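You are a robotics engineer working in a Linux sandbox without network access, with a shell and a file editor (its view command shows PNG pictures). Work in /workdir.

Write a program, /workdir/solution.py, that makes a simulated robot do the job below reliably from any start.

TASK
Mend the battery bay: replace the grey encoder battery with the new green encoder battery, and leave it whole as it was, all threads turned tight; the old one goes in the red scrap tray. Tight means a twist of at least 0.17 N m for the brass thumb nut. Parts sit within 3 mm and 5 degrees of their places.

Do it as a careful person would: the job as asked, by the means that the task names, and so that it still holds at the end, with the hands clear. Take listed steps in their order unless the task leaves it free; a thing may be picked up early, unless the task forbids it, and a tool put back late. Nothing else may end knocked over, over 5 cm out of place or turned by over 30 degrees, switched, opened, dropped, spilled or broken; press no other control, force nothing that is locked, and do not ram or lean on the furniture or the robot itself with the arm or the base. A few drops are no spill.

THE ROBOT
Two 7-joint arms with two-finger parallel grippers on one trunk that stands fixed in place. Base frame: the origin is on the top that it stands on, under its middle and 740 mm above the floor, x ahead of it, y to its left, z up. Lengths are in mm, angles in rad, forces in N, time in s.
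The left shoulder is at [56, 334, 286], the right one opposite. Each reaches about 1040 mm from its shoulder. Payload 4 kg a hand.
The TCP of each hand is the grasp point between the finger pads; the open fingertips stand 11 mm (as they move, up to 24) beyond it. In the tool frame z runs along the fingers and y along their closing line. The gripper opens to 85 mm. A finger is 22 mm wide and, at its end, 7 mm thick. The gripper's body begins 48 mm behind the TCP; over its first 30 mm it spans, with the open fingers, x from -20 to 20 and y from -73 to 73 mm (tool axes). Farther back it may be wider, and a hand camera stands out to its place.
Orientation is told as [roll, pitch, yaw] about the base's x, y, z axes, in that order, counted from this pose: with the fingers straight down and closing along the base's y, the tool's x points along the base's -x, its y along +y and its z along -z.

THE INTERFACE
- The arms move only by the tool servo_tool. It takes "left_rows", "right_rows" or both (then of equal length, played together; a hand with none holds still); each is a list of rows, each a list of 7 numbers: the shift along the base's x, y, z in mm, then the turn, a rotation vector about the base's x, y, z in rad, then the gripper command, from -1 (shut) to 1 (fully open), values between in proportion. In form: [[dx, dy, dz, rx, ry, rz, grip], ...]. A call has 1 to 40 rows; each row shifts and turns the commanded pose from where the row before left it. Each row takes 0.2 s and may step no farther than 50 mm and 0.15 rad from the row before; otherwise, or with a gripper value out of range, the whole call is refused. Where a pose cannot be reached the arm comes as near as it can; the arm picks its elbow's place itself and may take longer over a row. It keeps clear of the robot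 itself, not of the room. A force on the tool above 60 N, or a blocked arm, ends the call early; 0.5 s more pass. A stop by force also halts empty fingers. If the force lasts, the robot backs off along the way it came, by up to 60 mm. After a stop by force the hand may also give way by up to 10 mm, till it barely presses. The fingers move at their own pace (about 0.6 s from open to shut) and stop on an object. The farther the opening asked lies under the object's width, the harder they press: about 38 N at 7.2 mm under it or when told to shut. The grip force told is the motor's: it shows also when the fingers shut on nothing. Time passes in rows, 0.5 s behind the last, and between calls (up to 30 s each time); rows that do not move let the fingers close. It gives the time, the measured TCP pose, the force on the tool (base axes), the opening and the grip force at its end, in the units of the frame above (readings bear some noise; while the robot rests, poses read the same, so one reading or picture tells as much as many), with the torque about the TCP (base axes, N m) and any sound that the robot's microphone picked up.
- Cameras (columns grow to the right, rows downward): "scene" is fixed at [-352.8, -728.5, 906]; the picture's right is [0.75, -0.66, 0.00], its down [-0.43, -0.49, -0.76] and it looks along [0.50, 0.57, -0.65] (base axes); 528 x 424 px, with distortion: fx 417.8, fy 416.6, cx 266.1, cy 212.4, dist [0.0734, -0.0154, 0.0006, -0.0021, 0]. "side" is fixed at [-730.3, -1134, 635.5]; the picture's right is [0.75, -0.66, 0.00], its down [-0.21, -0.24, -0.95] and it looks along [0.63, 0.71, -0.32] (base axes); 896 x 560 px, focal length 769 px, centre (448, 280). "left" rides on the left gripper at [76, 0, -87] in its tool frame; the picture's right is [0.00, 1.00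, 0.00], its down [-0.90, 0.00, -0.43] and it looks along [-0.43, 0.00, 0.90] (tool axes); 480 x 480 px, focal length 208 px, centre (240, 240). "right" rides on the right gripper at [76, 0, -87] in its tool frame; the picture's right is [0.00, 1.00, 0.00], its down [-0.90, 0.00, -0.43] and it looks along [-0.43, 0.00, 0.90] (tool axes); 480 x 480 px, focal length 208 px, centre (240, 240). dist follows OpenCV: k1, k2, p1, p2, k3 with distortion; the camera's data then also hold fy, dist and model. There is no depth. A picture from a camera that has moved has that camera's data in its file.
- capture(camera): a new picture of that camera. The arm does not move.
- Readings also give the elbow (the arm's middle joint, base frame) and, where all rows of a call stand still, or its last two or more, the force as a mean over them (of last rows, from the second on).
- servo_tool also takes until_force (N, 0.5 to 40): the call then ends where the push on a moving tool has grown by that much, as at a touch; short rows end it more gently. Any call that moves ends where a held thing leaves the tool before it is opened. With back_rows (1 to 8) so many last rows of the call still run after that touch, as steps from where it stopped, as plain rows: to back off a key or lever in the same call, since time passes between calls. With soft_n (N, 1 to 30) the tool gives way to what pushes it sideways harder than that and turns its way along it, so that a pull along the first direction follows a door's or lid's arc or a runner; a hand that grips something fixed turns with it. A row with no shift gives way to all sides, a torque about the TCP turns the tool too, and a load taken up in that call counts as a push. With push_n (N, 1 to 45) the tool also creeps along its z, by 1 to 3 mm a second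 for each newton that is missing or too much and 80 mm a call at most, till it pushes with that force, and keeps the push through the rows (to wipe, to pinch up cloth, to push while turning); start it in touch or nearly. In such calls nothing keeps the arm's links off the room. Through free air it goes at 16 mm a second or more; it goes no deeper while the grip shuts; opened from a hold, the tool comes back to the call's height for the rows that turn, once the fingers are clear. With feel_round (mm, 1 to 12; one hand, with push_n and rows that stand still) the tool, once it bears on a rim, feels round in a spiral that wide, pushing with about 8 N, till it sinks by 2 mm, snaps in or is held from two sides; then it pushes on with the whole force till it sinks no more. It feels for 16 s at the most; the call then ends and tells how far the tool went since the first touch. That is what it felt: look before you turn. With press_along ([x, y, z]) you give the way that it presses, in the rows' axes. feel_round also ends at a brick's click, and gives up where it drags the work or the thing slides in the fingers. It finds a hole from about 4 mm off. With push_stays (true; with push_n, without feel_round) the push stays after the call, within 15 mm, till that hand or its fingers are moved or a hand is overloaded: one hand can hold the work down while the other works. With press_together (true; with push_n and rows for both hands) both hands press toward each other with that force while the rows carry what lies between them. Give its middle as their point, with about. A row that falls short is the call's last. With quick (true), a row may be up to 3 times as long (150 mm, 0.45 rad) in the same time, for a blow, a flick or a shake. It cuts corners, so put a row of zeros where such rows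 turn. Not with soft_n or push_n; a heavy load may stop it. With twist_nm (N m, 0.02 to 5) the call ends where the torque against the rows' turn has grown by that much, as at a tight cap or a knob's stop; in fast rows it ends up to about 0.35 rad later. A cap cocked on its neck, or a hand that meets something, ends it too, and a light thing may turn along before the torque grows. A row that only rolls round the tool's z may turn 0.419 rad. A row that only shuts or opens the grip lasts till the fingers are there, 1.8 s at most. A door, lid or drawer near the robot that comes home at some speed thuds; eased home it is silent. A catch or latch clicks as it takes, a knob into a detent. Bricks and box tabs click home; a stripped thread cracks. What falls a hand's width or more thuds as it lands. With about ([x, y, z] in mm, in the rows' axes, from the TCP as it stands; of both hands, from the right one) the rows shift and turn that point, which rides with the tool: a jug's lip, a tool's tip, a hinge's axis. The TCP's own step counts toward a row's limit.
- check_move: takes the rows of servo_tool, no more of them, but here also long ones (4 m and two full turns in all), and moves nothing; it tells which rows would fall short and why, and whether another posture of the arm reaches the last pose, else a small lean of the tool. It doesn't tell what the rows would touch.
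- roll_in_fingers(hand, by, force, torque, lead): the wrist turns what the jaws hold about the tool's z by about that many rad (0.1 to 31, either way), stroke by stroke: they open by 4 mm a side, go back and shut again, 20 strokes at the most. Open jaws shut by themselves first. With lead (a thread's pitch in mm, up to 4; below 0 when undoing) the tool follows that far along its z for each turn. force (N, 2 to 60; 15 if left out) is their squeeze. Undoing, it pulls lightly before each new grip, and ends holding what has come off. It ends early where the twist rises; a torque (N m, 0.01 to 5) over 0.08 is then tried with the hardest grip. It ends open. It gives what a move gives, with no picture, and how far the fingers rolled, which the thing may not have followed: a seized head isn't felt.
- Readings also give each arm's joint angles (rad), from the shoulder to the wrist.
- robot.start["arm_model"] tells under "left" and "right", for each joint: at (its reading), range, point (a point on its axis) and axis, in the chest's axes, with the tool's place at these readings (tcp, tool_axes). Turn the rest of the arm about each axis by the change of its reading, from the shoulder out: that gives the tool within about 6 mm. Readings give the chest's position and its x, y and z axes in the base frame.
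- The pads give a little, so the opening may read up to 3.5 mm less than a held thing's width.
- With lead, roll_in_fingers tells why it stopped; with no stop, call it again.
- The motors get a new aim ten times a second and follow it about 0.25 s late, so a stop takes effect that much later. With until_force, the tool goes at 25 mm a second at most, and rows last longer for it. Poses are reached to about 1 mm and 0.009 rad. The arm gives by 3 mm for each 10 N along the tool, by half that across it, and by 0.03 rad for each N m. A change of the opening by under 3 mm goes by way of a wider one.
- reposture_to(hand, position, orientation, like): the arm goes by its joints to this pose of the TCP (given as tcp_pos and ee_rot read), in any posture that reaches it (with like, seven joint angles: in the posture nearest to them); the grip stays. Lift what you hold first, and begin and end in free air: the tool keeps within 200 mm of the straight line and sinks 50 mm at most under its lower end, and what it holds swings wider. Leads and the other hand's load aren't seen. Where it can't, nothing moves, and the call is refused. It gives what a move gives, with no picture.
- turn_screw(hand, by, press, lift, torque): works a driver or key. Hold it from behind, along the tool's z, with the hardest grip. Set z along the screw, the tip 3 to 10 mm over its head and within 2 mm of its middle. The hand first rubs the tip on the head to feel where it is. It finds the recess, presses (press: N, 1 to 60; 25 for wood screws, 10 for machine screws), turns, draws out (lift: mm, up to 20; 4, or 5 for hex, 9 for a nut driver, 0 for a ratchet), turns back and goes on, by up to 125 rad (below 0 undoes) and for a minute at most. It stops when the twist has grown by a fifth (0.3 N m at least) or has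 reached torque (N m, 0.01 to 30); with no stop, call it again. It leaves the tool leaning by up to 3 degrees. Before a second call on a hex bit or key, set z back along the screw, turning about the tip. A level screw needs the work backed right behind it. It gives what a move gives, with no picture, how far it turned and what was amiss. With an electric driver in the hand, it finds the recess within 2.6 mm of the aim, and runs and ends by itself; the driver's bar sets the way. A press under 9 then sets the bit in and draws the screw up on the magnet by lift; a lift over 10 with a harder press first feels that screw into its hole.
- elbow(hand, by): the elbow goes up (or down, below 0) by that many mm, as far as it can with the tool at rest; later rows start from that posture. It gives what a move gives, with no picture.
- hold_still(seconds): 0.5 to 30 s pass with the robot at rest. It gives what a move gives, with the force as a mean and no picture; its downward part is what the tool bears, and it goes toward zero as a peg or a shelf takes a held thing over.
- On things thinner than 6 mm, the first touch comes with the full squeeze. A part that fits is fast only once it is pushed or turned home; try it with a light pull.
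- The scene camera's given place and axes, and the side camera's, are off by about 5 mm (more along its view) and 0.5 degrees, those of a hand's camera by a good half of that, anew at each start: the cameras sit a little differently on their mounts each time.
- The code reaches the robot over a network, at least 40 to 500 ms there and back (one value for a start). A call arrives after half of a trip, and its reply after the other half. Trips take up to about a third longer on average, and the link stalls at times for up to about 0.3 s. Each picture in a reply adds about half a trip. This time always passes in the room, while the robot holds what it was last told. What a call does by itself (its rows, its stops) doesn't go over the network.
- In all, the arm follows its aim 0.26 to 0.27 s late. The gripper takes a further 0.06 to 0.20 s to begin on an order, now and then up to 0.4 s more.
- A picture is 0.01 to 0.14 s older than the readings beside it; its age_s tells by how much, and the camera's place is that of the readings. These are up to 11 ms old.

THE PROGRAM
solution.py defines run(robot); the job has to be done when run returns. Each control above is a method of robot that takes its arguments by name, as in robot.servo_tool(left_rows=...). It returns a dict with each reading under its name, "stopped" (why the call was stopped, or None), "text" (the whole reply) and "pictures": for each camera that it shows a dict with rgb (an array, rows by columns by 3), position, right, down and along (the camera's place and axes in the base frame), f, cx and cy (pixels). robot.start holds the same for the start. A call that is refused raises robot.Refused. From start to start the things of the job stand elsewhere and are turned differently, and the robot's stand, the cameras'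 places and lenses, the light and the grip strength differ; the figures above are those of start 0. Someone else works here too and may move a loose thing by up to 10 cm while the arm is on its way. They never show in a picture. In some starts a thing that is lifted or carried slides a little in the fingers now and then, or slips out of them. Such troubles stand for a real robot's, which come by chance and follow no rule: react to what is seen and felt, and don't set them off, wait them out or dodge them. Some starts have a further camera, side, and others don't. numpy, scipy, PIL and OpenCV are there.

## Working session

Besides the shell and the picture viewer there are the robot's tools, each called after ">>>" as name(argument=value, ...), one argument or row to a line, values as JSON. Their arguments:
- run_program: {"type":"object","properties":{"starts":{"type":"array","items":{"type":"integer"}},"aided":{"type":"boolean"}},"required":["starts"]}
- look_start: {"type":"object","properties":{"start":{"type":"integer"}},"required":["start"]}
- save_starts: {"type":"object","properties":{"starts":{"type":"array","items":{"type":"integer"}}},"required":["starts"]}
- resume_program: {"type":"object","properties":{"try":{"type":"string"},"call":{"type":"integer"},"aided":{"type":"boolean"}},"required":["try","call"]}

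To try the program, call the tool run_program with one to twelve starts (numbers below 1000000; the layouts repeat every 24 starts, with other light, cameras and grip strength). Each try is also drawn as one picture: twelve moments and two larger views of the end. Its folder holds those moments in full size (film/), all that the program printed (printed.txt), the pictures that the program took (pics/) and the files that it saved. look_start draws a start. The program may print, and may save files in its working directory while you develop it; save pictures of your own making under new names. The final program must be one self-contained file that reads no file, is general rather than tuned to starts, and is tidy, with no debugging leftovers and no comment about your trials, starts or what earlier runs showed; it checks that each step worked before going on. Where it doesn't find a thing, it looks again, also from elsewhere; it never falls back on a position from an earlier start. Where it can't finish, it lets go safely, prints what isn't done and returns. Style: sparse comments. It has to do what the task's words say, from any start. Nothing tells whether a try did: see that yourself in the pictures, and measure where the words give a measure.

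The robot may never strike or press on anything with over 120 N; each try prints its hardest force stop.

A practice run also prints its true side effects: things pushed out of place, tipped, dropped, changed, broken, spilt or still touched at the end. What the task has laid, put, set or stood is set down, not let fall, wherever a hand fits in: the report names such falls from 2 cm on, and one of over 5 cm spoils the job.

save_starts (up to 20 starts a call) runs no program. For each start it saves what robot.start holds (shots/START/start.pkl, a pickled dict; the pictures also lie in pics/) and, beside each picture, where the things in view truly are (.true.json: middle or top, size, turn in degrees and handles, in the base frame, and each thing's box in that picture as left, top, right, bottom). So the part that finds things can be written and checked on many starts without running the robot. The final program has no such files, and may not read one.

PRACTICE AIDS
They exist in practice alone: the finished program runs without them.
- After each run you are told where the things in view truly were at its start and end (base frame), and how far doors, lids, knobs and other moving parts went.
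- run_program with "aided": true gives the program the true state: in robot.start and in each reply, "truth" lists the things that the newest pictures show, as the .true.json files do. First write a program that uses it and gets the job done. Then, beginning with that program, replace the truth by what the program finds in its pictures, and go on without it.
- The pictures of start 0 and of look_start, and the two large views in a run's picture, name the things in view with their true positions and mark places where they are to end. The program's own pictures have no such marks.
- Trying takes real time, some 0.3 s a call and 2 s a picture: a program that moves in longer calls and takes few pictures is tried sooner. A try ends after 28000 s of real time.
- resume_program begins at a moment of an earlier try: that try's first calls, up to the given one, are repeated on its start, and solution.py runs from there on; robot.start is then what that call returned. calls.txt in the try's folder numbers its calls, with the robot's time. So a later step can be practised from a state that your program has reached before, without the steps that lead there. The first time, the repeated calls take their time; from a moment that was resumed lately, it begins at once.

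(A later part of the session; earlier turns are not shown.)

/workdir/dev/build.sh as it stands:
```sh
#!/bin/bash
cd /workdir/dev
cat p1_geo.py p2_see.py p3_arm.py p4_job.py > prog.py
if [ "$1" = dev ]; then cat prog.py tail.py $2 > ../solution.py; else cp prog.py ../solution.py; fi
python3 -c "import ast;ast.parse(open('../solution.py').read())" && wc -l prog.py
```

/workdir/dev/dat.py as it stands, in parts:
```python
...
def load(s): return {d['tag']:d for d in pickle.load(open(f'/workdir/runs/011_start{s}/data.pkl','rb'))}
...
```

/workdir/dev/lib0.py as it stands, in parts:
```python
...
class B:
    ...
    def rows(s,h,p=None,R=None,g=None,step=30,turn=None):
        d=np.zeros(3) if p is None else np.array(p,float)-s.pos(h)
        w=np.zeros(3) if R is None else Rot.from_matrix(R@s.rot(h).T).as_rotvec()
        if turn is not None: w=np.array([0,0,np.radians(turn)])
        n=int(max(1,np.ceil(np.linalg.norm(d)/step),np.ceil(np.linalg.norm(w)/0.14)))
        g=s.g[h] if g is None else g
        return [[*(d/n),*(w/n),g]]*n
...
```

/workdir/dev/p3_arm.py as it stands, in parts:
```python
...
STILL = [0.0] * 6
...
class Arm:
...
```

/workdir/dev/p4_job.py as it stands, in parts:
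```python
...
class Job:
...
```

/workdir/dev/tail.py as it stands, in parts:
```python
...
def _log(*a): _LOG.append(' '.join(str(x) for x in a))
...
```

```bash
cd /workdir/dev; n=$(grep -n "Setback" ../runs/026_start38/log.txt | head -1 | cut -d: -f1); sed -n "$((n-36)),$((n+25))p" ../runs/026_start38/log.txt | sed 's/fit_cover\///; s/ q [^ ]* / /' | cut -c1-170
```

```text
264 t704 L fetch/pick/take/travel/glide/move p 98.3,-173.2,151.9 r 0.1,0.1,28.9 e89 F 1.3,0.6,0.3 T -0.04,0.00,-0.01 w 26.7 
265 fetch/pick/take/confirm/look PIC cov[98,-175,10]y-150.0t0 gre[115,0,63]y-90.0t0 bra[149,-223,8]y153.0t0 bra[66,-127,8]y121.0t0 gre[28,143,17]y-79.0t0 red[26,143,4]y-7
     sight cover 0.68 [  98.6 -174.3   12. ] -151.1 up [0. 0. 1.] 0.4s
266 t710 L fetch/pick/take/move p 98.5,-175.4,69.0 r 0.0,0.1,28.9 e92 F -0.1,-0.5,0.1 T 0.00,0.00,0.01 w 26.7 
267 fetch/pick/take/confirm/look PIC cov[98,-175,10]y-150.0t0 gre[115,0,63]y-90.0t0 bra[149,-223,8]y153.0t0 bra[66,-127,8]y121.0t0 gre[28,143,17]y-79.0t0 red[26,143,4]y-7
     sight cover 0.66 [  98.2 -174.6   12. ] -151.1 up [0. 0. 1.] 0.3s
268 t712 L fetch/pick/take/descend/move p 99.5,-175.0,55.6 r 0.0,0.1,28.9 e93 F 0.0,-0.1,0.8 T 0.01,-0.03,0.02 w 26.7 
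269 t715 L fetch/pick/take/descend/touch p 96.9,-175.5,32.4 r 0.0,0.1,28.9 e87 F -0.1,0.0,1.1 T 0.05,0.01,0.02 w 26.7 
270 t716 L fetch/pick/take/descend/move p 98.5,-175.7,30.2 r 0.2,-0.3,28.9 e90 F 1.3,1.0,0.8 T 0.02,-0.04,0.00 w 26.7 
271 t718 L fetch/pick/take/descend/move p 98.0,-173.1,31.2 r 0.0,0.1,28.9 e86 F 0.2,0.1,-0.1 T -0.02,-0.03,-0.02 w 26.7 
272 t719 L fetch/pick/take/descend/move p 98.6,-174.7,31.4 r 0.0,0.1,28.9 e89 F -0.4,-0.1,-0.1 T -0.02,0.02,0.01 w 26.7 
273 t720 L fetch/pick/take/grip p 98.6,-174.5,31.2 r 0.0,0.1,29.4 e87 F -0.4,0.5,0.7 T -0.07,0.09,-0.03 w 13.9 
274 t722 L fetch/pick/take/lift/grip p 98.6,-174.7,31.2 r 0.0,0.1,29.4 e87 F 0.2,0.0,1.0 T 0.03,0.06,0.00 w 13.9 
275 t724 L fetch/pick/take/lift/rise/move p 99.2,-174.8,152.7 r 0.0,0.1,29.4 e90 F 0.1,-0.8,-0.8 T 0.01,0.01,0.00 w 13.9 
276 t726 L insert/carry/travel/glide/move p 112.3,1.7,152.1 r -0.1,-0.2,29.5 e86 F 0.9,-0.6,-0.3 T 0.00,-0.01,-0.01 w 13.9 
277 t730 L insert/carry/travel/swing p 115.2,0.8,152.2 r -0.1,0.0,89.5 e87 F -0.3,0.5,-0.7 T -0.02,-0.01,-0.01 w 13.9 
278 t732 L insert/move p 115.2,1.0,130.0 r -0.1,0.0,89.5 e89 F 0.1,-0.5,-0.9 T -0.06,-0.01,0.02 w 13.9 
279 t734 L insert/grip p 115.3,0.9,129.7 r 0.3,-0.1,89.5 e91 F -0.6,0.4,-1.8 T -0.02,0.02,0.01 w 13.9 
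280 t736 L insert/touch p 115.0,0.5,118.8 r -0.1,-0.1,89.5 e92 F 0.0,-0.5,0.3 T 0.06,0.02,0.01 w 13.9 STOP row 10 (left hand): the force on the tool changed by as much as
281 t746 L insert p 114.1,1.2,113.2 r -0.7,1.8,89.9 e91 F -0.1,1.6,1.6 T -0.09,0.01,-0.01 w 13.9 STOP row 3 (left hand): it sank and bears again, or is held from two side
282 t763 L insert p 113.6,1.4,112.4 r -1.4,2.1,89.8 e89 F 4.8,-0.7,8.8 T -0.07,-0.06,-0.05 w 13.9  the left tool went since the first touch: [-0.4, 0.8, -0.6]
283 t780 L insert p 113.6,0.3,112.2 r -1.3,1.6,90.6 e95 F 14.1,4.1,7.3 T 0.15,-0.39,-0.56 w 13.9  the left tool went since the first touch: [0.0, -1.3, -0.6]
284 t797 L insert p 116.6,0.1,111.1 r 3.4,1.4,92.6 e116 F -3.3,13.4,10.5 T 0.11,-0.02,-0.88 w 15.0  the left tool went since the first touch: [2.8, -0.2, -0.9]
285 t799 L insert/lay_aside/relay/set_down/carry/travel/rise/move p 121.0,-6.6,150.1 r 3.3,2.2,94.3 e108 F 0.3,-0.3,-0.9 T 0.01,-0.02,0.00 w 13.9 
286 t800 L insert/lay_aside/relay/set_down/carry/travel/rise/move p 118.5,0.5,152.0 r 3.5,1.5,92.4 e106 F 0.1,0.5,-2.2 T -0.01,0.02,-0.01 w 13.9 
287 t802 L insert/lay_aside/relay/set_down/carry/travel/glide/move p 118.2,0.8,152.4 r 0.2,0.0,92.5 e103 F -0.6,0.9,-1.0 T 0.00,0.01,0.03 w 13.9 
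288 t806 L insert/lay_aside/relay/set_down/carry/travel/swing p 118.7,0.0,152.4 r 0.0,0.0,29.6 e90 F 0.0,0.2,-0.8 T 0.02,0.01,-0.03 w 13.9 
289 t808 L insert/lay_aside/relay/set_down/carry/travel/glide/move p 99.9,-175.1,151.4 r 0.1,-0.1,29.5 e89 F 0.3,-0.8,-0.9 T -0.06,0.02,0.01 w 13.9 
290 insert/lay_aside/relay/set_down/look PIC cov[101,-174,127]y-151.0t5 gre[115,0,63]y-90.0t0 bra[149,-223,8]y153.0t0 bra[66,-127,8]y121.0t0 gre[28,143,17]y-79.0t0 red[26
     sight scrap tray 0.0 0.0s
291 t811 L insert/lay_aside/relay/set_down/move p 98.1,-175.1,67.3 r 0.0,0.0,29.6 e87 F -0.3,0.4,-0.5 T 0.00,0.02,-0.03 w 13.9 
292 t815 L insert/lay_aside/relay/set_down/touch p 100.5,-175.1,39.5 r 0.0,0.3,29.6 e92 F -0.1,-0.3,-0.6 T 0.03,0.03,0.02 w 13.9 STOP row 16 (left hand): the force on the
293 t817 L insert/lay_aside/relay/set_down/release/grip p 100.6,-175.2,40.2 r 0.0,0.4,29.6 e97 F 0.0,-0.8,-0.2 T -0.01,-0.03,0.01 w 27.1 
294 t819 L insert/lay_aside/relay/set_down/rise/move p 100.2,-174.8,152.1 r -0.1,0.1,29.5 e93 F -0.5,-0.6,-0.6 T -0.01,0.01,0.00 w 27.1 
295 insert/lay_aside/relay/set_down/look PIC cov[101,-175,10]y-151.0t0 gre[115,0,63]y-90.0t0 bra[149,-223,8]y153.0t0 bra[66,-127,8]y121.0t0 gre[28,143,17]y-79.0t0 red[26,
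     sight cover 0.73 [ 101.6 -174.7   12. ] -151.4 up [0. 0. 1.] 0.4s
## Setback: the cover did not go in and needs a new grip
296 fetch/pick/take/confirm/look PIC cov[101,-175,10]y-151.0t0 gre[115,0,63]y-90.0t0 bra[149,-223,8]y153.0t0 bra[66,-127,8]y121.0t0 gre[28,143,17]y-79.0t0 red[26,143,4]y-
     sight cover 0.72 [ 101.7 -174.7   12. ] -151.4 up [0. 0. 1.] 0.4s
297 t826 L fetch/pick/take/move p 102.4,-174.6,70.7 r 0.1,0.0,28.6 e96 F 0.1,0.5,0.5 T 0.01,0.01,0.01 w 27.1 
298 fetch/pick/take/confirm/look PIC cov[101,-175,10]y-151.0t0 gre[115,0,63]y-90.0t0 bra[149,-223,8]y153.0t0 bra[66,-127,8]y121.0t0 gre[28,143,17]y-79.0t0 red[26,143,4]y-
     sight cover 0.65 [ 101.5 -175.    12. ] -151.5 up [0. 0. 1.] 0.2s
299 t828 L fetch/pick/take/descend/move p 101.7,-175.0,54.9 r 0.1,0.0,28.6 e97 F 0.0,0.4,-1.1 T 0.02,-0.04,-0.03 w 27.1 
300 t831 L fetch/pick/take/descend/touch p 101.8,-176.0,30.4 r 0.1,0.0,28.6 e97 F -0.1,1.3,-0.5 T -0.02,-0.01,0.02 w 27.1 
301 t832 L fetch/pick/take/descend/move p 101.3,-174.4,31.7 r 0.0,0.0,28.6 e98 F 0.3,0.1,-0.1 T -0.01,0.05,-0.02 w 27.1 
302 t833 L fetch/pick/take/grip p 101.3,-174.3,31.5 r -0.4,-0.2,28.6 e95 F -0.7,-1.2,-0.3 T -0.01,0.02,0.01 w 14.2 
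303 t835 L fetch/pick/take/lift/grip p 101.3,-174.4,31.4 r -0.3,-0.2,28.6 e96 F 0.1,0.1,-0.4 T 0.04,0.00,0.02 w 14.2 
304 t838 L fetch/pick/take/lift/rise/move p 101.3,-174.8,151.3 r -0.4,-0.2,28.6 e91 F 0.3,0.4,0.1 T 0.02,-0.03,0.01 w 14.2 
305 t840 L insert/carry/travel/glide/move p 115.3,2.4,151.7 r -0.1,0.1,28.6 e86 F 0.4,0.1,-0.4 T -0.03,-0.03,-0.02 w 14.2 
306 t844 L insert/carry/travel/swing p 115.2,0.6,152.2 r 0.0,0.2,89.5 e89 F -0.3,0.5,-0.6 T 0.00,0.02,-0.01 w 14.2 
307 t846 L insert/move p 115.3,0.9,130.8 r 0.0,0.1,89.5 e89 F 0.4,0.0,-1.5 T 0.02,0.02,-0.01 w 14.2 
308 t847 L insert/grip p 115.3,0.7,130.7 r -0.3,-0.3,89.5 e88 F -1.0,-0.4,-1.3 T -0.03,-0.01,-0.01 w 14.2 
309 t851 L insert/touch p 115.5,0.4,113.8 r 0.0,0.0,89.5 e96 F -0.2,0.0,0.8 T 0.07,0.01,0.00 w 14.2 STOP row 15 (left hand): the force on the tool changed by as much as w
310 t859 L insert p 114.9,-0.9,108.1 r -0.1,-1.0,89.4 e97 F 1.4,0.8,0.2 T -0.07,-0.01,0.00 w 14.2 STOP row 3 (left hand): it sank and bears again, or is held from two sid
311 t861 L leave_seated/release/grip p 114.9,-1.0,108.0 r -0.2,-1.0,89.4 e97 F 0.0,-0.1,0.5 T 0.01,-0.01,0.00 w 27.3 
312 t863 L leave_seated/move p 114.4,-1.0,167.3 r -0.2,-0.9,89.4 e86 F 0.3,0.0,0.1 T -0.03,-0.06,-0.01 w 27.3 
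313 leave_seated/look PIC cov[115,-1,87]y-90.0t0 gre[115,0,63]y-90.0t0 bra[149,-223,8]y153.0t0 bra[66,-127,8]y121.0t0 gre[28,143,17]y-79.0t0 red[26,143,4]y-78.0tNone scr[
     sight cover 0.67 [114.9  -0.2  89. ] -91.0 up [0. 0. 1.] 0.3s
314 t866 L fit_nut/start_nut/fetch/pick/take/grip p 114.7,-1.1,167.3 r -0.2,-1.0,89.4 e86 F 0.4,0.2,0.9 T 0.01,-0.02,0.00 w 37.3 
315 t869 L fit_nut/start_nut/fetch/pick/take/travel/swing p 114.6,-1.0,167.1 r 0.0,-0.2,60.3 e82 F -0.5,-0.4,0.7 T 0.00,-0.02,-0.01 w 37.3 
316 t871 L fit_nut/start_nut/fetch/pick/take/travel/glide/move p 65.3,-125.9,152.2 r 0.1,0.1,59.4 e65 F -0.5,-0.6,0.1 T 0.02,-0.01,-0.01 w 37.3 
317 fit_nut/start_nut/fetch/pick/take/confirm/look PIC cov[115,-1,87]y-90.0t0 gre[115,0,63]y-90.0t0 bra[149,-223,8]y153.0t0 bra[66,-127,8]y121.0t0 gre[28,143,17]y-79.0t0 
```

```bash
cd /workdir/dev; ls x*.py; cat x3.py; cat fl.py; for r in 026_start38 026_start49 026_start55 026_start57 025_start24 025_start3 025_start9 025_start13 025_start26 025_start40; do grep -B2 "slipped" ../runs/$r/log.txt | grep -v "^--" | sed 's/ q [^ ]* .* w / w /; s/fit_[a-z]*\///' | cut -c1-130; done
```

```text
x1.py
x2.py
x3.py
x4.py
x5.py
x6.py
x7.py
_carry = Job.carry
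_N = {}
_PLAN = {'right thumb nut': (1,), 'left thumb nut': (2,), 'grey battery': (1,), 'green battery': (1,)}
def _c(s, targets):
    arm, thing = s.arm, s.arm.load
    _N[thing.name] = _N.get(thing.name, 0) + 1
    if _N[thing.name] not in _PLAN.get(thing.name, ()): return _carry(s, targets)
    rng = np.random.default_rng(int(abs(arm.pose[0, 3]) * 1000))
    if distance(hovering(arm.pose), at_height(s.cell.bay, TRAVEL_Z)) < 70:
        _carry(s, s.cell.spots(thing, LAYINGS[0]))
    for pitch in rng.permutation([40, -40, 50, -50]):
        h = frame(arm.pose[:3, 3] - [0, 0, 30], heading(arm.pose), pitch) @ DOWN
        if s.cell.room(arm, between(arm.pose, h), 70, thing) > 10 and arm.strain(h) < 4: arm.glide(h); break
    _log('#### DROP', thing.name)
    o = arm.opening
    arm.load = None; arm.grip(o + 25); arm.load = thing; arm.grip(o)
Job.carry = _c
import re,sys
for run in sys.argv[1:]:
    L=open(f'/workdir/runs/{run}/log.txt').read().split('\n'); out=[]
    E=[int(m.group(1)) for l in L for m in [re.search(r' e(-?\d+) F',l)] if m]
    for i,l in enumerate(L):
        m=re.match(r"(\d+) t\d+ ([LR]) (\S+) p (\S+) r (\S+) q (\S+)",l)
        f=lambda m:f"{m.group(2)}({','.join(str(round(x)) for x in eval(m.group(4)))} l{round(eval(m.group(5))[1])} h{round(eval(m.group(5))[2])})"
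        if m and m.group(3).endswith('take/grip') and 'lift' in L[i+1]: out.append(f'\n {m.group(1)} take'+f(m))
        elif m and m.group(3).endswith('release/grip'):
            pic=next((x for x in L[i:i+5] if 'PIC' in x),''); s=next((x for x in L[i:i+6] if ' sight' in x),'')
            out.append('put'+f(m)+' '+' '.join(x for x in pic.split()[3:] if not re.search('t(0|None)$',x))+' | '+re.sub(r'\s+',' ',s)[7:])
        elif l.startswith('##'): out.append('\n'+l[:70])
    print('==',run,'max elbow',max(E),'refused',sum('REFUSED' in l for l in L),*out)
419 t1116 L start_nut/fetch/pick/take/lift/rise/move p 148.3,-223.5,152.7 r 0.0,0.1,-120.1 w 25.1 
420 t1118 L start_nut/insert/carry/travel/glide/move p 130.2,-62.7,150.4 r -0.2,0.0,-120.0 w 23.1 STOP row 8 (left hand): the held
## Setback: the left thumb nut slipped out of the fingers
299 t667 L fetch/pick/take/lift/grip p 99.2,-143.5,31.8 r 0.3,-0.2,-179.9 w 14.0 
300 t670 L fetch/pick/take/lift/rise/move p 98.6,-145.3,152.7 r 0.3,-0.2,-179.9 w 11.3 STOP row 7 (left hand): the held thing left
## Setback: the cover slipped out of the fingers
244 t562 L fetch/lay_aside/relay/pick/take/lift/grip p 42.5,-239.1,31.9 r -0.3,30.0,95.7 w 52.0 
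245 t564 L fetch/lay_aside/relay/pick/take/lift/rise/move p 38.6,-198.3,146.7 r -0.3,30.1,95.6 w 48.7 STOP row 7 (left hand): the 
## Setback: the green battery slipped out of the fingers
271 t606 L fetch/lay_aside/relay/set_down/move p 210.2,-305.1,67.4 r 0.1,14.9,90.0 w 29.9 
272 t607 L fetch/lay_aside/relay/set_down/touch p 210.1,-305.1,63.8 r 0.1,14.9,90.0 w 26.9 STOP row 4 (left hand): the held thing 
## Setback: the green battery slipped out of the fingers
249 t608 L fetch/pick/take/lift/grip p -1.8,-201.1,34.9 r 0.0,-0.2,-25.7 w 52.0 
250 t610 L fetch/pick/take/lift/rise/move p -0.9,-201.3,152.6 r 0.0,-0.2,-25.7 w 50.1 STOP row 6 (left hand): the held thing left 
## Setback: the green battery slipped out of the fingers
311 t753 L start_nut/fetch/pick/take/lift/grip p 132.5,-127.8,27.1 r -0.3,0.4,60.0 w 23.3 
312 t755 L start_nut/fetch/pick/take/lift/rise/move p 132.9,-126.4,152.3 r -0.3,0.5,60.0 w 20.2 
## Setback: the right thumb nut slipped out of the fingers
500 t1137 L start_nut/fetch/pick/take/lift/grip p 37.0,-127.8,26.2 r -0.4,0.2,0.0 w 24.6 
501 t1139 L start_nut/fetch/pick/take/lift/rise/move p 37.3,-127.2,131.9 r -0.6,0.2,0.0 w 21.9 STOP row 7 (left hand): the held th
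## Setback: the left thumb nut slipped out of the fingers
296 t668 L fetch/pick/take/lift/rise/move p 35.1,-177.6,152.7 r -0.1,0.2,29.9 w 51.7 
297 t670 L insert/carry/travel/swing p 35.2,-177.5,152.7 r -0.1,0.1,29.3 w 50.3 stopped (left hand): the held thing left the tool;
## Setback: the green battery slipped out of the fingers
336 t756 L fetch/pick/take/lift/grip p 210.2,-271.9,30.9 r -0.1,0.2,90.1 w 14.0 
337 t758 L fetch/pick/take/lift/rise/move p 211.9,-270.9,129.2 r -0.2,0.5,90.1 w 11.4 STOP row 7 (left hand): the held thing left 
## Setback: the cover slipped out of the fingers
     sight scrap tray 0.0 0.0s
365 t844 L insert/lay_aside/relay/set_down/move p 35.2,-158.7,100.7 r -0.3,-0.4,119.9 w 7.6 STOP row 5 (left hand): the held thing
## Setback: the cover slipped out of the fingers
406 t926 L start_nut/fetch/pick/take/lift/grip p 100.5,-144.1,27.3 r 0.2,0.0,0.0 w 24.6 
407 t928 L start_nut/fetch/pick/take/lift/rise/move p 101.0,-144.4,152.3 r 0.1,0.0,0.0 w 21.9  heard: thud
## Setback: the right thumb nut slipped out of the fingers
515 t1164 L start_nut/fetch/pick/take/lift/grip p 132.8,-210.1,26.9 r -0.4,-0.3,-179.9 w 24.8 
516 t1166 L start_nut/fetch/pick/take/lift/rise/move p 131.6,-211.3,152.7 r -0.4,-0.3,-180.0 w 22.0  heard: thud
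## Setback: the left thumb nut slipped out of the fingers
340 t803 L start_nut/fetch/pick/take/lift/grip p 117.3,-192.9,27.1 r -0.2,0.1,0.0 w 24.7 
341 t805 L start_nut/fetch/pick/take/lift/rise/move p 118.1,-193.9,142.2 r -0.4,0.0,0.0 w 21.8 STOP row 7 (left hand): the held th
## Setback: the right thumb nut slipped out of the fingers
368 t855 L start_nut/fetch/lay_aside/relay/set_down/carry/travel/glide/move p 115.5,-157.7,152.4 r -0.2,0.1,91.4 w 24.7 
369 t859 L start_nut/fetch/lay_aside/relay/set_down/carry/travel/swing p 114.3,-157.4,152.7 r -0.1,0.0,29.9 w 21.7 stopped (left h
## Setback: the right thumb nut slipped out of the fingers
393 t936 L start_nut/fetch/pick/take/lift/grip p 132.6,-207.8,27.4 r 0.1,-0.1,-179.9 w 24.7 
394 t939 L start_nut/fetch/pick/take/lift/rise/move p 132.4,-207.5,151.7 r 0.4,0.0,-179.9 w 21.8 STOP row 7 (left hand): the held 
## Setback: the left thumb nut slipped out of the fingers
```

```bash
cd /workdir/dev; cat > x8.py <<'E'
_servo, _lift = Arm.servo, Job.lift
_S = dict(rng=None, left=None, n={})
def _l(s, thing, grasp):
    if _S['rng'] is None: _S['rng'] = np.random.default_rng(int(abs(s.arm.mount).sum() * 1e6))
    r = _S['rng']; n = _S['n'].get(thing.name, 0)
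    _S['left'] = r.choice([r.integers(5, 8), r.integers(7, 16)]) if n < 1 and r.random() < (0.3 if thing.seated and thing is not s.old else 0.85) else None
    return _lift(s, thing, grasp)
def _sv(s, rows, **o):
    if s.load and _S['left'] is not None and not o and len(rows) > 1:
        if _S['left'] < len(rows):
            k, _S['left'] = max(int(_S['left']) - 1, 0), None
            _S['n'][s.load.name] = 1
            _log('#### DROP', s.load.name)
            g = lambda w: float(np.clip(w / 42.5 - 1, -1, 1))
            R = [[*map(float, r), g(s.opening + 8 * (i >= k))] for i, r in enumerate(rows[:k + 4])]
            s.robot.servo_tool(**{s.name + '_rows': R + [STILL + [g(s.opening + 8)]]})
            return _servo(s, [STILL])
        _S['left'] -= len(rows)
    return _servo(s, rows, **o)
Arm.servo, Job.lift = _sv, _l
_p3 = print
def print(*a):
    if 'slipped' in str(a[0]): _log('##', *a)
    else: _p3(*a)
E
./build.sh dev x8.py
```

```text
1569 prog.py
```

>>> run_program(
  starts=[0,1,2,4,5,6,7,8,10,11,18,19],
  aided=true,
)

```text
start 0: the program ran to its end; ended at 3212 s after 750 calls; force stops 0; side effects: eb flat on the floor; eb flat was dropped, not set down; picture: runs/027_start0/film.png
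truly, at the start (base frame, mm): battery cover middle [115.0, 0.0, 87.0], turned -90.0 degrees; green encoder battery middle [43.0, -235.0, 13.0], turned -67.0 degrees; brass thumb nut middle [115.0, 56.0, 90.0], turned -90.0 degrees; brass thumb nut middle [115.0, -56.0, 90.0], turned -90.0 degrees; grey encoder battery middle [115.0, 0.0, 63.0], turned -90.0 degrees; gripper leaflet middle [214.0, -690.0, 133.0], turned -90.0 degrees; carton leaflet middle [234.0, 910.0, 133.0], turned -90.0 degrees; red tape gun middle [-86.0, 644.0, 29.0], turned 10.0 degrees
truly, at the end (base frame, mm): battery cover middle [84.0, -143.0, 10.0], turned 180.0 degrees; green encoder battery middle [43.0, -235.0, 13.0], turned -67.0 degrees; brass thumb nut middle [195.0, -272.0, 8.0], turned 92.0 degrees; brass thumb nut middle [148.0, -225.0, 8.0], turned 96.0 degrees; grey encoder battery middle [-95.0, 277.0, -727.0], turned 175.0 degrees; red scrap tray top [44.0, 167.0, 4.0], turned -110.0 degrees; gripper leaflet middle [214.0, -690.0, 133.0], turned -90.0 degrees; carton leaflet middle [234.0, 910.0, 133.0], turned -90.0 degrees; red tape gun middle [-86.0, 644.0, 29.0], turned 10.0 degrees
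Setback: the grey battery is not where it was
Setback: the grey battery is not where it was
Setback: the grey battery is not where it was
Setback: the grey battery is not where it was
Setback: the grey battery is not where it was
Setback: the grey battery is not where it was
Setback: the grey battery is not where it was
Setback: the grey battery is not where it was
Setback: the grey battery is not where it was
Setback: the grey battery is not where it was
Setback: the grey battery is not where it was
Stopped: there is no room to handle the grey battery. Not done: put the grey battery in the scrap tray; fit the green battery; refit the cover; refit

start 1: the program ran to its end; ended at 1544 s after 700 calls; force stops 0; side effects: none; picture: runs/027_start1/film.png
truly, at the start (base frame, mm): battery cover middle [115.0, 0.0, 87.0], turned -90.0 degrees; green encoder battery middle [7.0, -244.0, 13.0], turned -95.0 degrees; brass thumb nut middle [115.0, 56.0, 90.0], turned -90.0 degrees; brass thumb nut middle [115.0, -56.0, 90.0], turned -90.0 degrees; grey encoder battery middle [115.0, 0.0, 63.0], turned -90.0 degrees; red scrap tray top [47.0, 183.0, 4.0], turned -103.0 degrees; gripper leaflet middle [214.0, -690.0, 133.0], turned -90.0 degrees; carton leaflet middle [234.0, 910.0, 133.0], turned -90.0 degrees; red tape gun middle [-86.0, 644.0, 29.0], turned 10.0 degrees
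truly, at the end (base frame, mm): battery cover middle [114.0, 0.0, 86.0], turned -90.0 degrees; green encoder battery middle [115.0, 0.0, 63.0], turned -90.0 degrees; brass thumb nut middle [115.0, 56.0, 90.0], turned -77.0 degrees; brass thumb nut middle [115.0, -56.0, 90.0], turned -3.0 degrees; grey encoder battery middle [49.0, 185.0, 17.0], turned 17.0 degrees; red scrap tray top [47.0, 183.0, 4.0], turned -103.0 degrees; gripper leaflet middle [214.0, -690.0, 133.0], turned -90.0 degrees; carton leaflet middle [234.0, 910.0, 133.0], turned -90.0 degrees; red tape gun middle [-86.0, 644.0, 29.0], turned 10.0 degrees
Setback: the fingers met something on their way down
Setback: something on the bench has been moved
Setback: the green battery is not where it was
Setback: the green battery is not where it was
Setback: the right thumb nut is not where it was
Setback: the right thumb nut is not where it was
The battery bay is mended.

start 2: the program ran to its end; ended at 893 s after 365 calls; force stops 0; side effects: eb fresh is still touched; picture: runs/027_start2/film.png
truly, at the start (base frame, mm): battery cover middle [115.0, 0.0, 87.0], turned -90.0 degrees; green encoder battery middle [51.0, -114.0, 13.0], turned 137.0 degrees; brass thumb nut middle [115.0, 56.0, 90.0], turned -90.0 degrees; brass thumb nut middle [115.0, -56.0, 90.0], turned -90.0 degrees; grey encoder battery middle [115.0, 0.0, 63.0], turned -90.0 degrees; red scrap tray top [102.0, 207.0, 4.0], turned -85.0 degrees; gripper leaflet middle [214.0, -690.0, 133.0], turned -90.0 degrees; carton leaflet middle [234.0, 910.0, 133.0], turned -90.0 degrees; red tape gun middle [-86.0, 644.0, 29.0], turned 10.0 degrees
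truly, at the end (base frame, mm): battery cover middle [84.0, -193.0, 10.0], turned 29.0 degrees; green encoder battery middle [149.0, 740.0, 384.0], turned -90.0 degrees; brass thumb nut middle [34.0, -160.0, 8.0], turned -29.0 degrees; brass thumb nut middle [132.0, -224.0, 8.0], turned 133.0 degrees; grey encoder battery middle [102.0, 207.0, 17.0], turned -115.0 degrees; red scrap tray top [102.0, 207.0, 4.0], turned -85.0 degrees; gripper leaflet middle [214.0, -690.0, 133.0], turned -90.0 degrees; carton leaflet middle [234.0, 910.0, 133.0], turned -90.0 degrees; red tape gun middle [-86.0, 644.0, 29.0], turned 10.0 degrees
Stopped: the green battery is nowhere to be seen. Not done: fit the green battery; refit the cover; refit and tighten the right thumb nut; refit and t

start 4: the program ran to its end; ended at 1485 s after 616 calls; force stops 0; side effects: none; picture: runs/027_start4/film.png
truly, at the start (base frame, mm): battery cover middle [115.0, 0.0, 87.0], turned -90.0 degrees; green encoder battery middle [88.0, -133.0, 13.0], turned 97.0 degrees; brass thumb nut middle [115.0, 56.0, 90.0], turned -90.0 degrees; brass thumb nut middle [115.0, -56.0, 90.0], turned -90.0 degrees; grey encoder battery middle [115.0, 0.0, 63.0], turned -90.0 degrees; red scrap tray top [37.0, 196.0, 4.0], turned -75.0 degrees; gripper leaflet middle [214.0, -690.0, 133.0], turned -90.0 degrees; carton leaflet middle [234.0, 910.0, 133.0], turned -90.0 degrees; red tape gun middle [-86.0, 644.0, 29.0], turned 10.0 degrees
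truly, at the end (base frame, mm): battery cover middle [116.0, -1.0, 86.0], turned -90.0 degrees; green encoder battery middle [115.0, 0.0, 63.0], turned -90.0 degrees; brass thumb nut middle [115.0, 56.0, 90.0], turned 157.0 degrees; brass thumb nut middle [115.0, -56.0, 90.0], turned 43.0 degrees; grey encoder battery middle [44.0, 199.0, 17.0], turned -77.0 degrees; red scrap tray top [33.0, 202.0, 4.0], turned -75.0 degrees; gripper leaflet middle [214.0, -690.0, 133.0], turned -90.0 degrees; carton leaflet middle [234.0, 910.0, 133.0], turned -90.0 degrees; red tape gun middle [-86.0, 644.0, 29.0], turned 10.0 degrees
Setback: the green battery is not where it was
The battery bay is mended.

start 5: the program ran to its end; ended at 1785 s after 528 calls; force stops 0; side effects: none; picture: runs/027_start5/film.png
truly, at the start (base frame, mm): battery cover middle [165.0, 0.0, 87.0], turned -90.0 degrees; green encoder battery middle [52.0, -230.0, 13.0], turned 96.0 degrees; brass thumb nut middle [165.0, 56.0, 90.0], turned -90.0 degrees; brass thumb nut middle [165.0, -56.0, 90.0], turned -90.0 degrees; grey encoder battery middle [165.0, 0.0, 63.0], turned -90.0 degrees; red scrap tray top [153.0, 198.0, 4.0], turned -74.0 degrees; gripper leaflet middle [264.0, -690.0, 133.0], turned -90.0 degrees; battery leaflet middle [311.0, -79.0, 128.0], turned -91.0 degrees; jaw sensor middle [55.0, -540.0, 14.0], turned -90.0 degrees; blue air fitting middle [60.0, -470.0, 13.0], turned -90.0 degrees; scrap tray middle [153.0, 198.0, 13.0], turned -74.0 degrees; spacer bush middle [-15.0, -540.0, 8.0], turned -180.0 degrees; knurled nut middle [-10.0, -470.0, 8.0], turned -90.0 degrees; sliding jaw middle [-85.0, -543.0, 19.0], turned 90.0 degrees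; gripper finger middle [-85.0, -471.0, 26.0], turned 90.0 degrees
truly, at the end (base frame, mm): battery cover middle [133.0, -143.0, 10.0], turned 0.0 degrees; green encoder battery middle [52.0, -230.0, 13.0], turned 96.0 degrees; brass thumb nut middle [39.0, -96.0, 8.0], turned 28.0 degrees; brass thumb nut middle [133.0, -208.0, 8.0], turned 92.0 degrees; grey encoder battery middle [170.0, 238.0, 27.0], turned -78.0 degrees; red scrap tray top [153.0, 201.0, 4.0], turned -76.0 degrees; gripper leaflet middle [264.0, -690.0, 133.0], turned -90.0 degrees; carton leaflet middle [284.0, 910.0, 133.0], turned -90.0 degrees; red tape gun middle [-36.0, 644.0, 29.0], turned 10.0 degrees; brown carton back top flap middle [4.0, 870.0, 11.0], turned to 0.0 degrees (shut 90.0, open 0.0); jaw sensor middle [55.0, -540.0, 14.0], turned -90.0 degrees
truly, parts that move: brown carton back top flap turns from 90 (shut) to 0 (open) degrees: 0 at the start, 0 to 0 on the way, 0 at the end
Setback: the grey battery is not where it was
Setback: the grey battery is not where it was
Setback: the fingers met something on their way down
Setback: the fingers did not get the grey battery
Setback: the grey battery is not where it was
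Setback: the grey battery is not where it was
Setback: the grey battery is not where it was
Setback: the grey battery is not where it was
Setback: the grey battery is not where it was
Setback: the grey battery is not where it was
Setback: the grey battery is not where it was
Setback: the grey battery is not where it was
Setback: the grey battery is not where it was
Setback: the fingers met something on their way down
Setback: the grey battery is not where it was
Stopped: too many setbacks. Not done: put the grey battery in the scrap tray; fit the green battery; refit the cover; refit and tighten the right thum

start 6: the program ran to its end; ended at 1046 s after 462 calls; force stops 0; side effects: none; picture: runs/027_start6/film.png
truly, at the start (base frame, mm): battery cover middle [115.0, 0.0, 87.0], turned -90.0 degrees; green encoder battery middle [155.0, -125.0, 13.0], turned 76.0 degrees; brass thumb nut middle [115.0, 56.0, 90.0], turned -90.0 degrees; brass thumb nut middle [115.0, -56.0, 90.0], turned -90.0 degrees; grey encoder battery middle [115.0, 0.0, 63.0], turned -90.0 degrees; red scrap tray top [21.0, 170.0, 4.0], turned -118.0 degrees; gripper leaflet middle [214.0, -690.0, 133.0], turned -90.0 degrees; carton leaflet middle [234.0, 910.0, 133.0], turned -90.0 degrees; red tape gun middle [-86.0, 644.0, 29.0], turned 10.0 degrees
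truly, at the end (base frame, mm): battery cover middle [115.0, 0.0, 87.0], turned -91.0 degrees; green encoder battery middle [115.0, 0.0, 63.0], turned -90.0 degrees; brass thumb nut middle [161.0, -209.0, 8.0], turned -87.0 degrees; brass thumb nut middle [-182.0, -484.0, 12.0], turned 35.0 degrees; grey encoder battery middle [20.0, 170.0, 17.0], turned -177.0 degrees; red scrap tray top [17.0, 167.0, 4.0], turned -119.0 degrees; gripper leaflet middle [214.0, -690.0, 133.0], turned -90.0 degrees; carton leaflet middle [234.0, 910.0, 133.0], turned -90.0 degrees; red tape gun middle [-86.0, 644.0, 29.0], turned 10.0 degrees
Setback: the green battery is not where it was
Stopped: the right thumb nut is nowhere to be seen. Not done: refit and tighten the right thumb nut; refit and tighten the left thumb nut; check the s

start 7: the program ran to its end; ended at 398 s after 162 calls; force stops 0; side effects: none; picture: runs/027_start7/film.png
truly, at the start (base frame, mm): battery cover middle [115.0, 0.0, 87.0], turned -90.0 degrees; green encoder battery middle [43.0, -249.0, 13.0], turned 6.0 degrees; brass thumb nut middle [115.0, 56.0, 90.0], turned -90.0 degrees; brass thumb nut middle [115.0, -56.0, 90.0], turned -90.0 degrees; grey encoder battery middle [115.0, 0.0, 63.0], turned -90.0 degrees; red scrap tray top [59.0, 185.0, 4.0], turned -129.0 degrees; gripper leaflet middle [214.0, -690.0, 133.0], turned -90.0 degrees; carton leaflet middle [234.0, 910.0, 133.0], turned -90.0 degrees; red tape gun middle [-86.0, 644.0, 29.0], turned 10.0 degrees
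truly, at the end (base frame, mm): battery cover middle [115.0, 0.0, 87.0], turned -90.0 degrees; green encoder battery middle [43.0, -249.0, 13.0], turned 6.0 degrees; brass thumb nut middle [115.0, 56.0, 90.0], turned -90.0 degrees; brass thumb nut middle [111.0, -381.0, 12.0], turned -89.0 degrees; grey encoder battery middle [115.0, 0.0, 63.0], turned -90.0 degrees; red scrap tray top [59.0, 185.0, 4.0], turned -129.0 degrees; gripper leaflet middle [214.0, -690.0, 133.0], turned -90.0 degrees; carton leaflet middle [234.0, 910.0, 133.0], turned -90.0 degrees; red tape gun middle [-86.0, 644.0, 29.0], turned 10.0 degrees
Stopped: there is no room to handle the right thumb nut. Not done: take off the right thumb nut; take off the left thumb nut; take off the cover; put

start 8: the program ran to its end; ended at 682 s after 279 calls; force stops 0; side effects: none; picture: runs/027_start8/film.png
truly, at the start (base frame, mm): battery cover middle [115.0, 0.0, 87.0], turned -90.0 degrees; green encoder battery middle [77.0, -146.0, 13.0], turned 113.0 degrees; brass thumb nut middle [115.0, 56.0, 90.0], turned -90.0 degrees; brass thumb nut middle [115.0, -56.0, 90.0], turned -90.0 degrees; grey encoder battery middle [115.0, 0.0, 63.0], turned -90.0 degrees; red scrap tray top [43.0, 182.0, 4.0], turned -66.0 degrees; gripper leaflet middle [214.0, -690.0, 133.0], turned -90.0 degrees; carton leaflet middle [234.0, 910.0, 133.0], turned -90.0 degrees; red tape gun middle [-86.0, 644.0, 29.0], turned 10.0 degrees
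truly, at the end (base frame, mm): battery cover middle [51.0, -182.0, 10.0], turned 113.0 degrees; green encoder battery middle [78.0, -146.0, 13.0], turned 113.0 degrees; brass thumb nut middle [131.0, -192.0, 8.0], turned 36.0 degrees; brass thumb nut middle [35.0, -175.0, 27.0], turned 123.0 degrees; grey encoder battery middle [115.0, 0.0, 63.0], turned -90.0 degrees; red scrap tray top [43.0, 182.0, 4.0], turned -66.0 degrees; gripper leaflet middle [214.0, -690.0, 133.0], turned -90.0 degrees; carton leaflet middle [234.0, 910.0, 133.0], turned -90.0 degrees; red tape gun middle [-86.0, 644.0, 29.0], turned 10.0 degrees
Setback: the right thumb nut did not come down where it should
Stopped: there is no room to handle the cover. Not done: take off the cover; put the grey battery in the scrap tray; fit the green battery; refit the

start 10: the program ran to its end; ended at 1579 s after 714 calls; force stops 0; side effects: none; picture: runs/027_start10/film.png
truly, at the start (base frame, mm): battery cover middle [115.0, 0.0, 87.0], turned -90.0 degrees; green encoder battery middle [129.0, -183.0, 13.0], turned 0.0 degrees; brass thumb nut middle [115.0, 56.0, 90.0], turned -90.0 degrees; brass thumb nut middle [115.0, -56.0, 90.0], turned -90.0 degrees; grey encoder battery middle [115.0, 0.0, 63.0], turned -90.0 degrees; red scrap tray top [15.0, 188.0, 4.0], turned -91.0 degrees; gripper leaflet middle [214.0, -690.0, 133.0], turned -90.0 degrees; carton leaflet middle [234.0, 910.0, 133.0], turned -90.0 degrees; red tape gun middle [-86.0, 644.0, 29.0], turned 10.0 degrees
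truly, at the end (base frame, mm): battery cover middle [114.0, 1.0, 86.0], turned -90.0 degrees; green encoder battery middle [115.0, 0.0, 63.0], turned -90.0 degrees; brass thumb nut middle [115.0, 56.0, 90.0], turned 47.0 degrees; brass thumb nut middle [115.0, -56.0, 90.0], turned 86.0 degrees; grey encoder battery middle [15.0, 187.0, 17.0], turned -91.0 degrees; red scrap tray top [15.0, 188.0, 4.0], turned -91.0 degrees; gripper leaflet middle [214.0, -690.0, 133.0], turned -90.0 degrees; carton leaflet middle [234.0, 910.0, 133.0], turned -90.0 degrees; red tape gun middle [-86.0, 644.0, 29.0], turned 10.0 degrees
Setback: the fingers met something on their way down
Setback: the fingers met something on their way down
Setback: the right thumb nut is not where it was
Setback: the right thumb nut is not where it was
The battery bay is mended.

start 11: the program ran to its end; ended at 741 s after 301 calls; force stops 0; side effects: none; picture: runs/027_start11/film.png
truly, at the start (base frame, mm): battery cover middle [115.0, 0.0, 87.0], turned -90.0 degrees; green encoder battery middle [42.0, -136.0, 13.0], turned -105.0 degrees; brass thumb nut middle [115.0, 56.0, 90.0], turned -90.0 degrees; brass thumb nut middle [115.0, -56.0, 90.0], turned -90.0 degrees; grey encoder battery middle [115.0, 0.0, 63.0], turned -90.0 degrees; red scrap tray top [31.0, 165.0, 4.0], turned -61.0 degrees; gripper leaflet middle [214.0, -690.0, 133.0], turned -90.0 degrees; carton leaflet middle [234.0, 910.0, 133.0], turned -90.0 degrees; red tape gun middle [-86.0, 644.0, 29.0], turned 10.0 degrees
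truly, at the end (base frame, mm): battery cover middle [171.0, -126.0, 10.0], turned -109.0 degrees; green encoder battery middle [127.0, -142.0, 26.0], turned -58.0 degrees; brass thumb nut middle [121.0, -275.0, 8.0], turned 8.0 degrees; brass thumb nut middle [82.0, -175.0, 8.0], turned 92.0 degrees; grey encoder battery middle [115.0, 0.0, 63.0], turned -90.0 degrees; red scrap tray top [31.0, 165.0, 4.0], turned -61.0 degrees; gripper leaflet middle [214.0, -690.0, 133.0], turned -90.0 degrees; carton leaflet middle [234.0, 910.0, 133.0], turned -90.0 degrees; red tape gun middle [-86.0, 644.0, 29.0], turned 10.0 degrees
Setback: the green battery did not come down where it should
Stopped: there is no room to handle the cover. Not done: take off the cover; put the grey battery in the scrap tray; fit the green battery; refit the

start 18: the program ran to its end; ended at 1241 s after 524 calls; force stops 0; side effects: none; picture: runs/027_start18/film.png
truly, at the start (base frame, mm): battery cover middle [165.0, 0.0, 87.0], turned -90.0 degrees; green encoder battery middle [109.0, -195.0, 13.0], turned 143.0 degrees; brass thumb nut middle [165.0, 56.0, 90.0], turned -90.0 degrees; brass thumb nut middle [165.0, -56.0, 90.0], turned -90.0 degrees; grey encoder battery middle [165.0, 0.0, 63.0], turned -90.0 degrees; red scrap tray top [113.0, 171.0, 4.0], turned -101.0 degrees; gripper leaflet middle [264.0, -690.0, 133.0], turned -90.0 degrees; jaw sensor middle [55.0, -540.0, 14.0], turned -90.0 degrees; blue air fitting middle [60.0, -470.0, 13.0], turned -90.0 degrees; spacer bush middle [-15.0, -540.0, 8.0], turned -180.0 degrees; knurled nut middle [-10.0, -470.0, 8.0], turned -90.0 degrees; battery leaflet middle [315.0, -90.0, 128.0],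 turned -93.0 degrees; sliding jaw middle [-85.0, -543.0, 19.0], turned 90.0 degrees; gripper finger middle [-85.0, -471.0, 26.0], turned 90.0 degrees; scrap tray middle [113.0, 171.0, 13.0], turned -101.0 degrees
truly, at the end (base frame, mm): battery cover middle [166.0, -1.0, 86.0], turned -90.0 degrees; green encoder battery middle [165.0, 0.0, 63.0], turned -90.0 degrees; brass thumb nut middle [165.0, 56.0, 90.0], turned -50.0 degrees; brass thumb nut middle [165.0, -56.0, 90.0], turned 163.0 degrees; grey encoder battery middle [114.0, 172.0, 17.0], turned -101.0 degrees; red scrap tray top [113.0, 171.0, 4.0], turned -101.0 degrees; gripper leaflet middle [264.0, -690.0, 133.0], turned -90.0 degrees; jaw sensor middle [55.0, -540.0, 14.0], turned -90.0 degrees
The battery bay is mended.

start 19: the program ran to its end; ended at 368 s after 143 calls; force stops 0; side effects: none; picture: runs/027_start19/film.png
truly, at the start (base frame, mm): battery cover middle [165.0, 0.0, 87.0], turned -90.0 degrees; green encoder battery middle [112.0, -187.0, 13.0], turned -163.0 degrees; brass thumb nut middle [165.0, 56.0, 90.0], turned -90.0 degrees; brass thumb nut middle [165.0, -56.0, 90.0], turned -90.0 degrees; grey encoder battery middle [165.0, 0.0, 63.0], turned -90.0 degrees; red scrap tray top [61.0, 150.0, 4.0], turned -85.0 degrees; gripper leaflet middle [264.0, -690.0, 133.0], turned -90.0 degrees; jaw sensor middle [55.0, -540.0, 14.0], turned -90.0 degrees; blue air fitting middle [60.0, -470.0, 13.0], turned -90.0 degrees; red tape gun middle [-36.0, 644.0, 29.0], turned 10.0 degrees; spacer bush middle [-15.0, -540.0, 8.0], turned -180.0 degrees; knurled nut middle [-10.0, -470.0, 8.0], turned -90.0 degrees; carton leaflet middle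 [284.0, 910.0, 133.0], turned -90.0 degrees; sliding jaw middle [-85.0, -543.0, 19.0], turned 90.0 degrees; gripper finger middle [-85.0, -471.0, 26.0], turned 90.0 degrees
truly, at the end (base frame, mm): battery cover middle [165.0, 0.0, 87.0], turned -90.0 degrees; green encoder battery middle [47.0, -258.0, 13.0], turned 80.0 degrees; brass thumb nut middle [165.0, 56.0, 90.0], turned -90.0 degrees; brass thumb nut middle [-8.0, -55.0, 8.0], turned 110.0 degrees; grey encoder battery middle [165.0, 0.0, 63.0], turned -90.0 degrees; red scrap tray top [61.0, 150.0, 4.0], turned -85.0 degrees; gripper leaflet middle [264.0, -690.0, 133.0], turned -90.0 degrees; carton leaflet middle [284.0, 910.0, 133.0], turned -90.0 degrees; red tape gun middle [-36.0, 644.0, 29.0], turned 10.0 degrees; jaw sensor middle [55.0, -540.0, 14.0], turned -90.0 degrees
Stopped: there is no room to handle the right thumb nut. Not done: take off the right thumb nut; take off the left thumb nut; take off the cover; put
```

```bash
cd /workdir/dev; cat > dr.sh <<'E'
#!/bin/bash
# dr.sh RUN k lines : log after the k-th last drop
f=/workdir/runs/$1/log.txt; n=$(grep -n -E "DROP|slipped" $f | grep -E "${4:-DROP}" | tail -$2 | head -1 | cut -d: -f1)
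sed -n "$((n-1)),$((n+$3))p" $f | sed -E 's/ q [^ ]* e[0-9-]* / /; s/ T [^ ]* / /; s/ [a-z_]+(\/[a-z_<>]+)*\/([a-z_]+\/[a-z_]+) / \2 /; s/ red\[.*//' | cut -c1-190
E
chmod +x dr.sh; ./dr.sh 027_start8 1 200 | grep -E "sight c|##|release|PIC" | head -30; echo; ./dr.sh 027_start11 1 200 | grep -E "sight c|##|release|PIC" | head -20; grep -c DROP ../runs/027*/log.txt | tr '\n' ' '
```

```text
#### DROP cover
## Setback: the cover slipped out of the fingers
193 look_round/look PIC cov[43,-185,12]y111.0t139 gre[76,-146,13]y113.0t0 bra[131,-192,8]y36.0t0 bra[130,-128,8]y-27.0t0 gre[115,0,63]y-90.0t0
     sight cover 0.0 1.6s
196 look_round/look PIC cov[43,-185,12]y111.0t139 gre[76,-146,13]y113.0t0 bra[131,-192,8]y36.0t0 bra[130,-128,8]y-27.0t0 gre[115,0,63]y-90.0t0
     sight cover 0.0 1.8s
199 look_round/look PIC cov[43,-185,12]y111.0t139 gre[76,-146,13]y113.0t0 bra[131,-192,8]y36.0t0 bra[130,-128,8]y-27.0t0 gre[115,0,63]y-90.0t0
     sight cover 0.0 1.5s
201 look_round/look PIC cov[43,-185,12]y111.0t139 gre[76,-146,13]y113.0t0 bra[131,-192,8]y36.0t0 bra[130,-128,8]y-27.0t0 gre[115,0,63]y-90.0t0
     sight cover 0.55 [ 202.  -166.9   62. ] 90.7 up [0. 0. 1.] 1.6s
204 look_round/look PIC cov[43,-185,12]y111.0t139 gre[76,-146,13]y113.0t0 bra[131,-192,8]y36.0t0 bra[130,-128,8]y-27.0t0 gre[115,0,63]y-90.0t0
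     sight cover 0.0 2.7s
206 look_round/look PIC cov[43,-185,12]y111.0t139 gre[76,-146,13]y113.0t0 bra[131,-192,8]y36.0t0 bra[130,-128,8]y-27.0t0 gre[115,0,63]y-90.0t0
     sight cover 0.49 [132.2   3.5  62. ] 89.4 up [0. 0. 1.] 2.1s
209 look_round/look PIC cov[43,-185,12]y111.0t139 gre[76,-146,13]y113.0t0 bra[131,-192,8]y36.0t0 bra[130,-128,8]y-27.0t0 gre[115,0,63]y-90.0t0
     sight cover 0.0 2.8s
212 look_round/look PIC cov[43,-185,12]y111.0t139 gre[76,-146,13]y113.0t0 bra[131,-192,8]y36.0t0 bra[130,-128,8]y-27.0t0 gre[115,0,63]y-90.0t0
     sight cover 0.42 [161.8  38.3  62. ] -144.5 up [0. 0. 1.] 1.3s
221 look_round/look PIC cov[43,-185,12]y111.0t139 gre[76,-146,13]y113.0t0 bra[131,-192,8]y36.0t0 bra[130,-128,8]y-27.0t0 gre[115,0,63]y-90.0t0
     sight cover 0.45 [-78.  241.6  62. ] 90.4 up [0. 0. 1.] 2.4s
223 look_round/look PIC cov[43,-185,12]y111.0t139 gre[76,-146,13]y113.0t0 bra[131,-192,8]y36.0t0 bra[130,-128,8]y-27.0t0 gre[115,0,63]y-90.0t0
     sight cover 0.0 2.2s
226 look_round/look PIC cov[43,-185,12]y111.0t139 gre[76,-146,13]y113.0t0 bra[131,-192,8]y36.0t0 bra[130,-128,8]y-27.0t0 gre[115,0,63]y-90.0t0
     sight cover 0.45 [116.2 -11.3  12. ] 92.4 up [0. 0. 1.] 2.6s
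229 look_round/look PIC cov[43,-185,12]y111.0t139 gre[76,-146,13]y113.0t0 bra[131,-192,8]y36.0t0 bra[130,-128,8]y-27.0t0 gre[115,0,63]y-90.0t0
     sight cover 0.44 [187.   37.2  17. ] 133.7 up [0. 0. 1.] 1.2s
231 look_round/look PIC cov[43,-185,12]y111.0t139 gre[76,-146,13]y113.0t0 bra[131,-192,8]y36.0t0 bra[130,-128,8]y-27.0t0 gre[115,0,63]y-90.0t0
     sight cover 0.0 1.5s
234 look_round/look PIC cov[43,-185,12]y111.0t139 gre[76,-146,13]y113.0t0 bra[131,-192,8]y36.0t0 bra[130,-128,8]y-27.0t0 gre[115,0,63]y-90.0t0
     sight cover 0.0 1.4s

#### DROP left thumb nut
## Setback: the left thumb nut slipped out of the fingers
275 confirm/look PIC cov[169,-128,10]y-111.0t180 gre[42,-136,13]y-105.0t0 bra[121,-275,8]y8.0t0 bra[82,-175,8]y92.0t0 gre[115,0,63]y-90.0t0
277 confirm/look PIC cov[169,-128,10]y-111.0t180 gre[42,-136,13]y-105.0t0 bra[121,-275,8]y8.0t0 bra[82,-175,8]y92.0t0 gre[115,0,63]y-90.0t0
285 set_down/look PIC cov[169,-128,10]y-111.0t180 gre[146,-144,130]y-90.0t1 bra[121,-275,8]y8.0t0 bra[82,-175,8]y92.0t0 gre[115,0,63]y-90.0t0
## Setback: the green battery did not come down where it should
## Stopped: there is no room to handle the cover. Not done: take off the cover; put the grey battery in the scrap tray; fit the green battery; refit the cover; refit and tighten the right th
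291 set_down/look PIC cov[169,-128,10]y-111.0t180 gre[131,-144,131]y-60.0t1 bra[121,-275,8]y8.0t0 bra[82,-175,8]y92.0t0 gre[115,0,63]y-90.0t0
../runs/027_start0/log.txt:2 ../runs/027_start1/log.txt:5 ../runs/027_start10/log.txt:5 ../runs/027_start11/log.txt:2 ../runs/027_start18/log.txt:3 ../runs/027_start19/log.txt:1 ../runs/027_start2/log.txt:2 ../runs/027_start4/log.txt:4 ../runs/027_start5/log.txt:1 ../runs/027_start6/log.txt:4 ../runs/027_start7/log.txt:1 ../runs/027_start8/log.txt:1 
```

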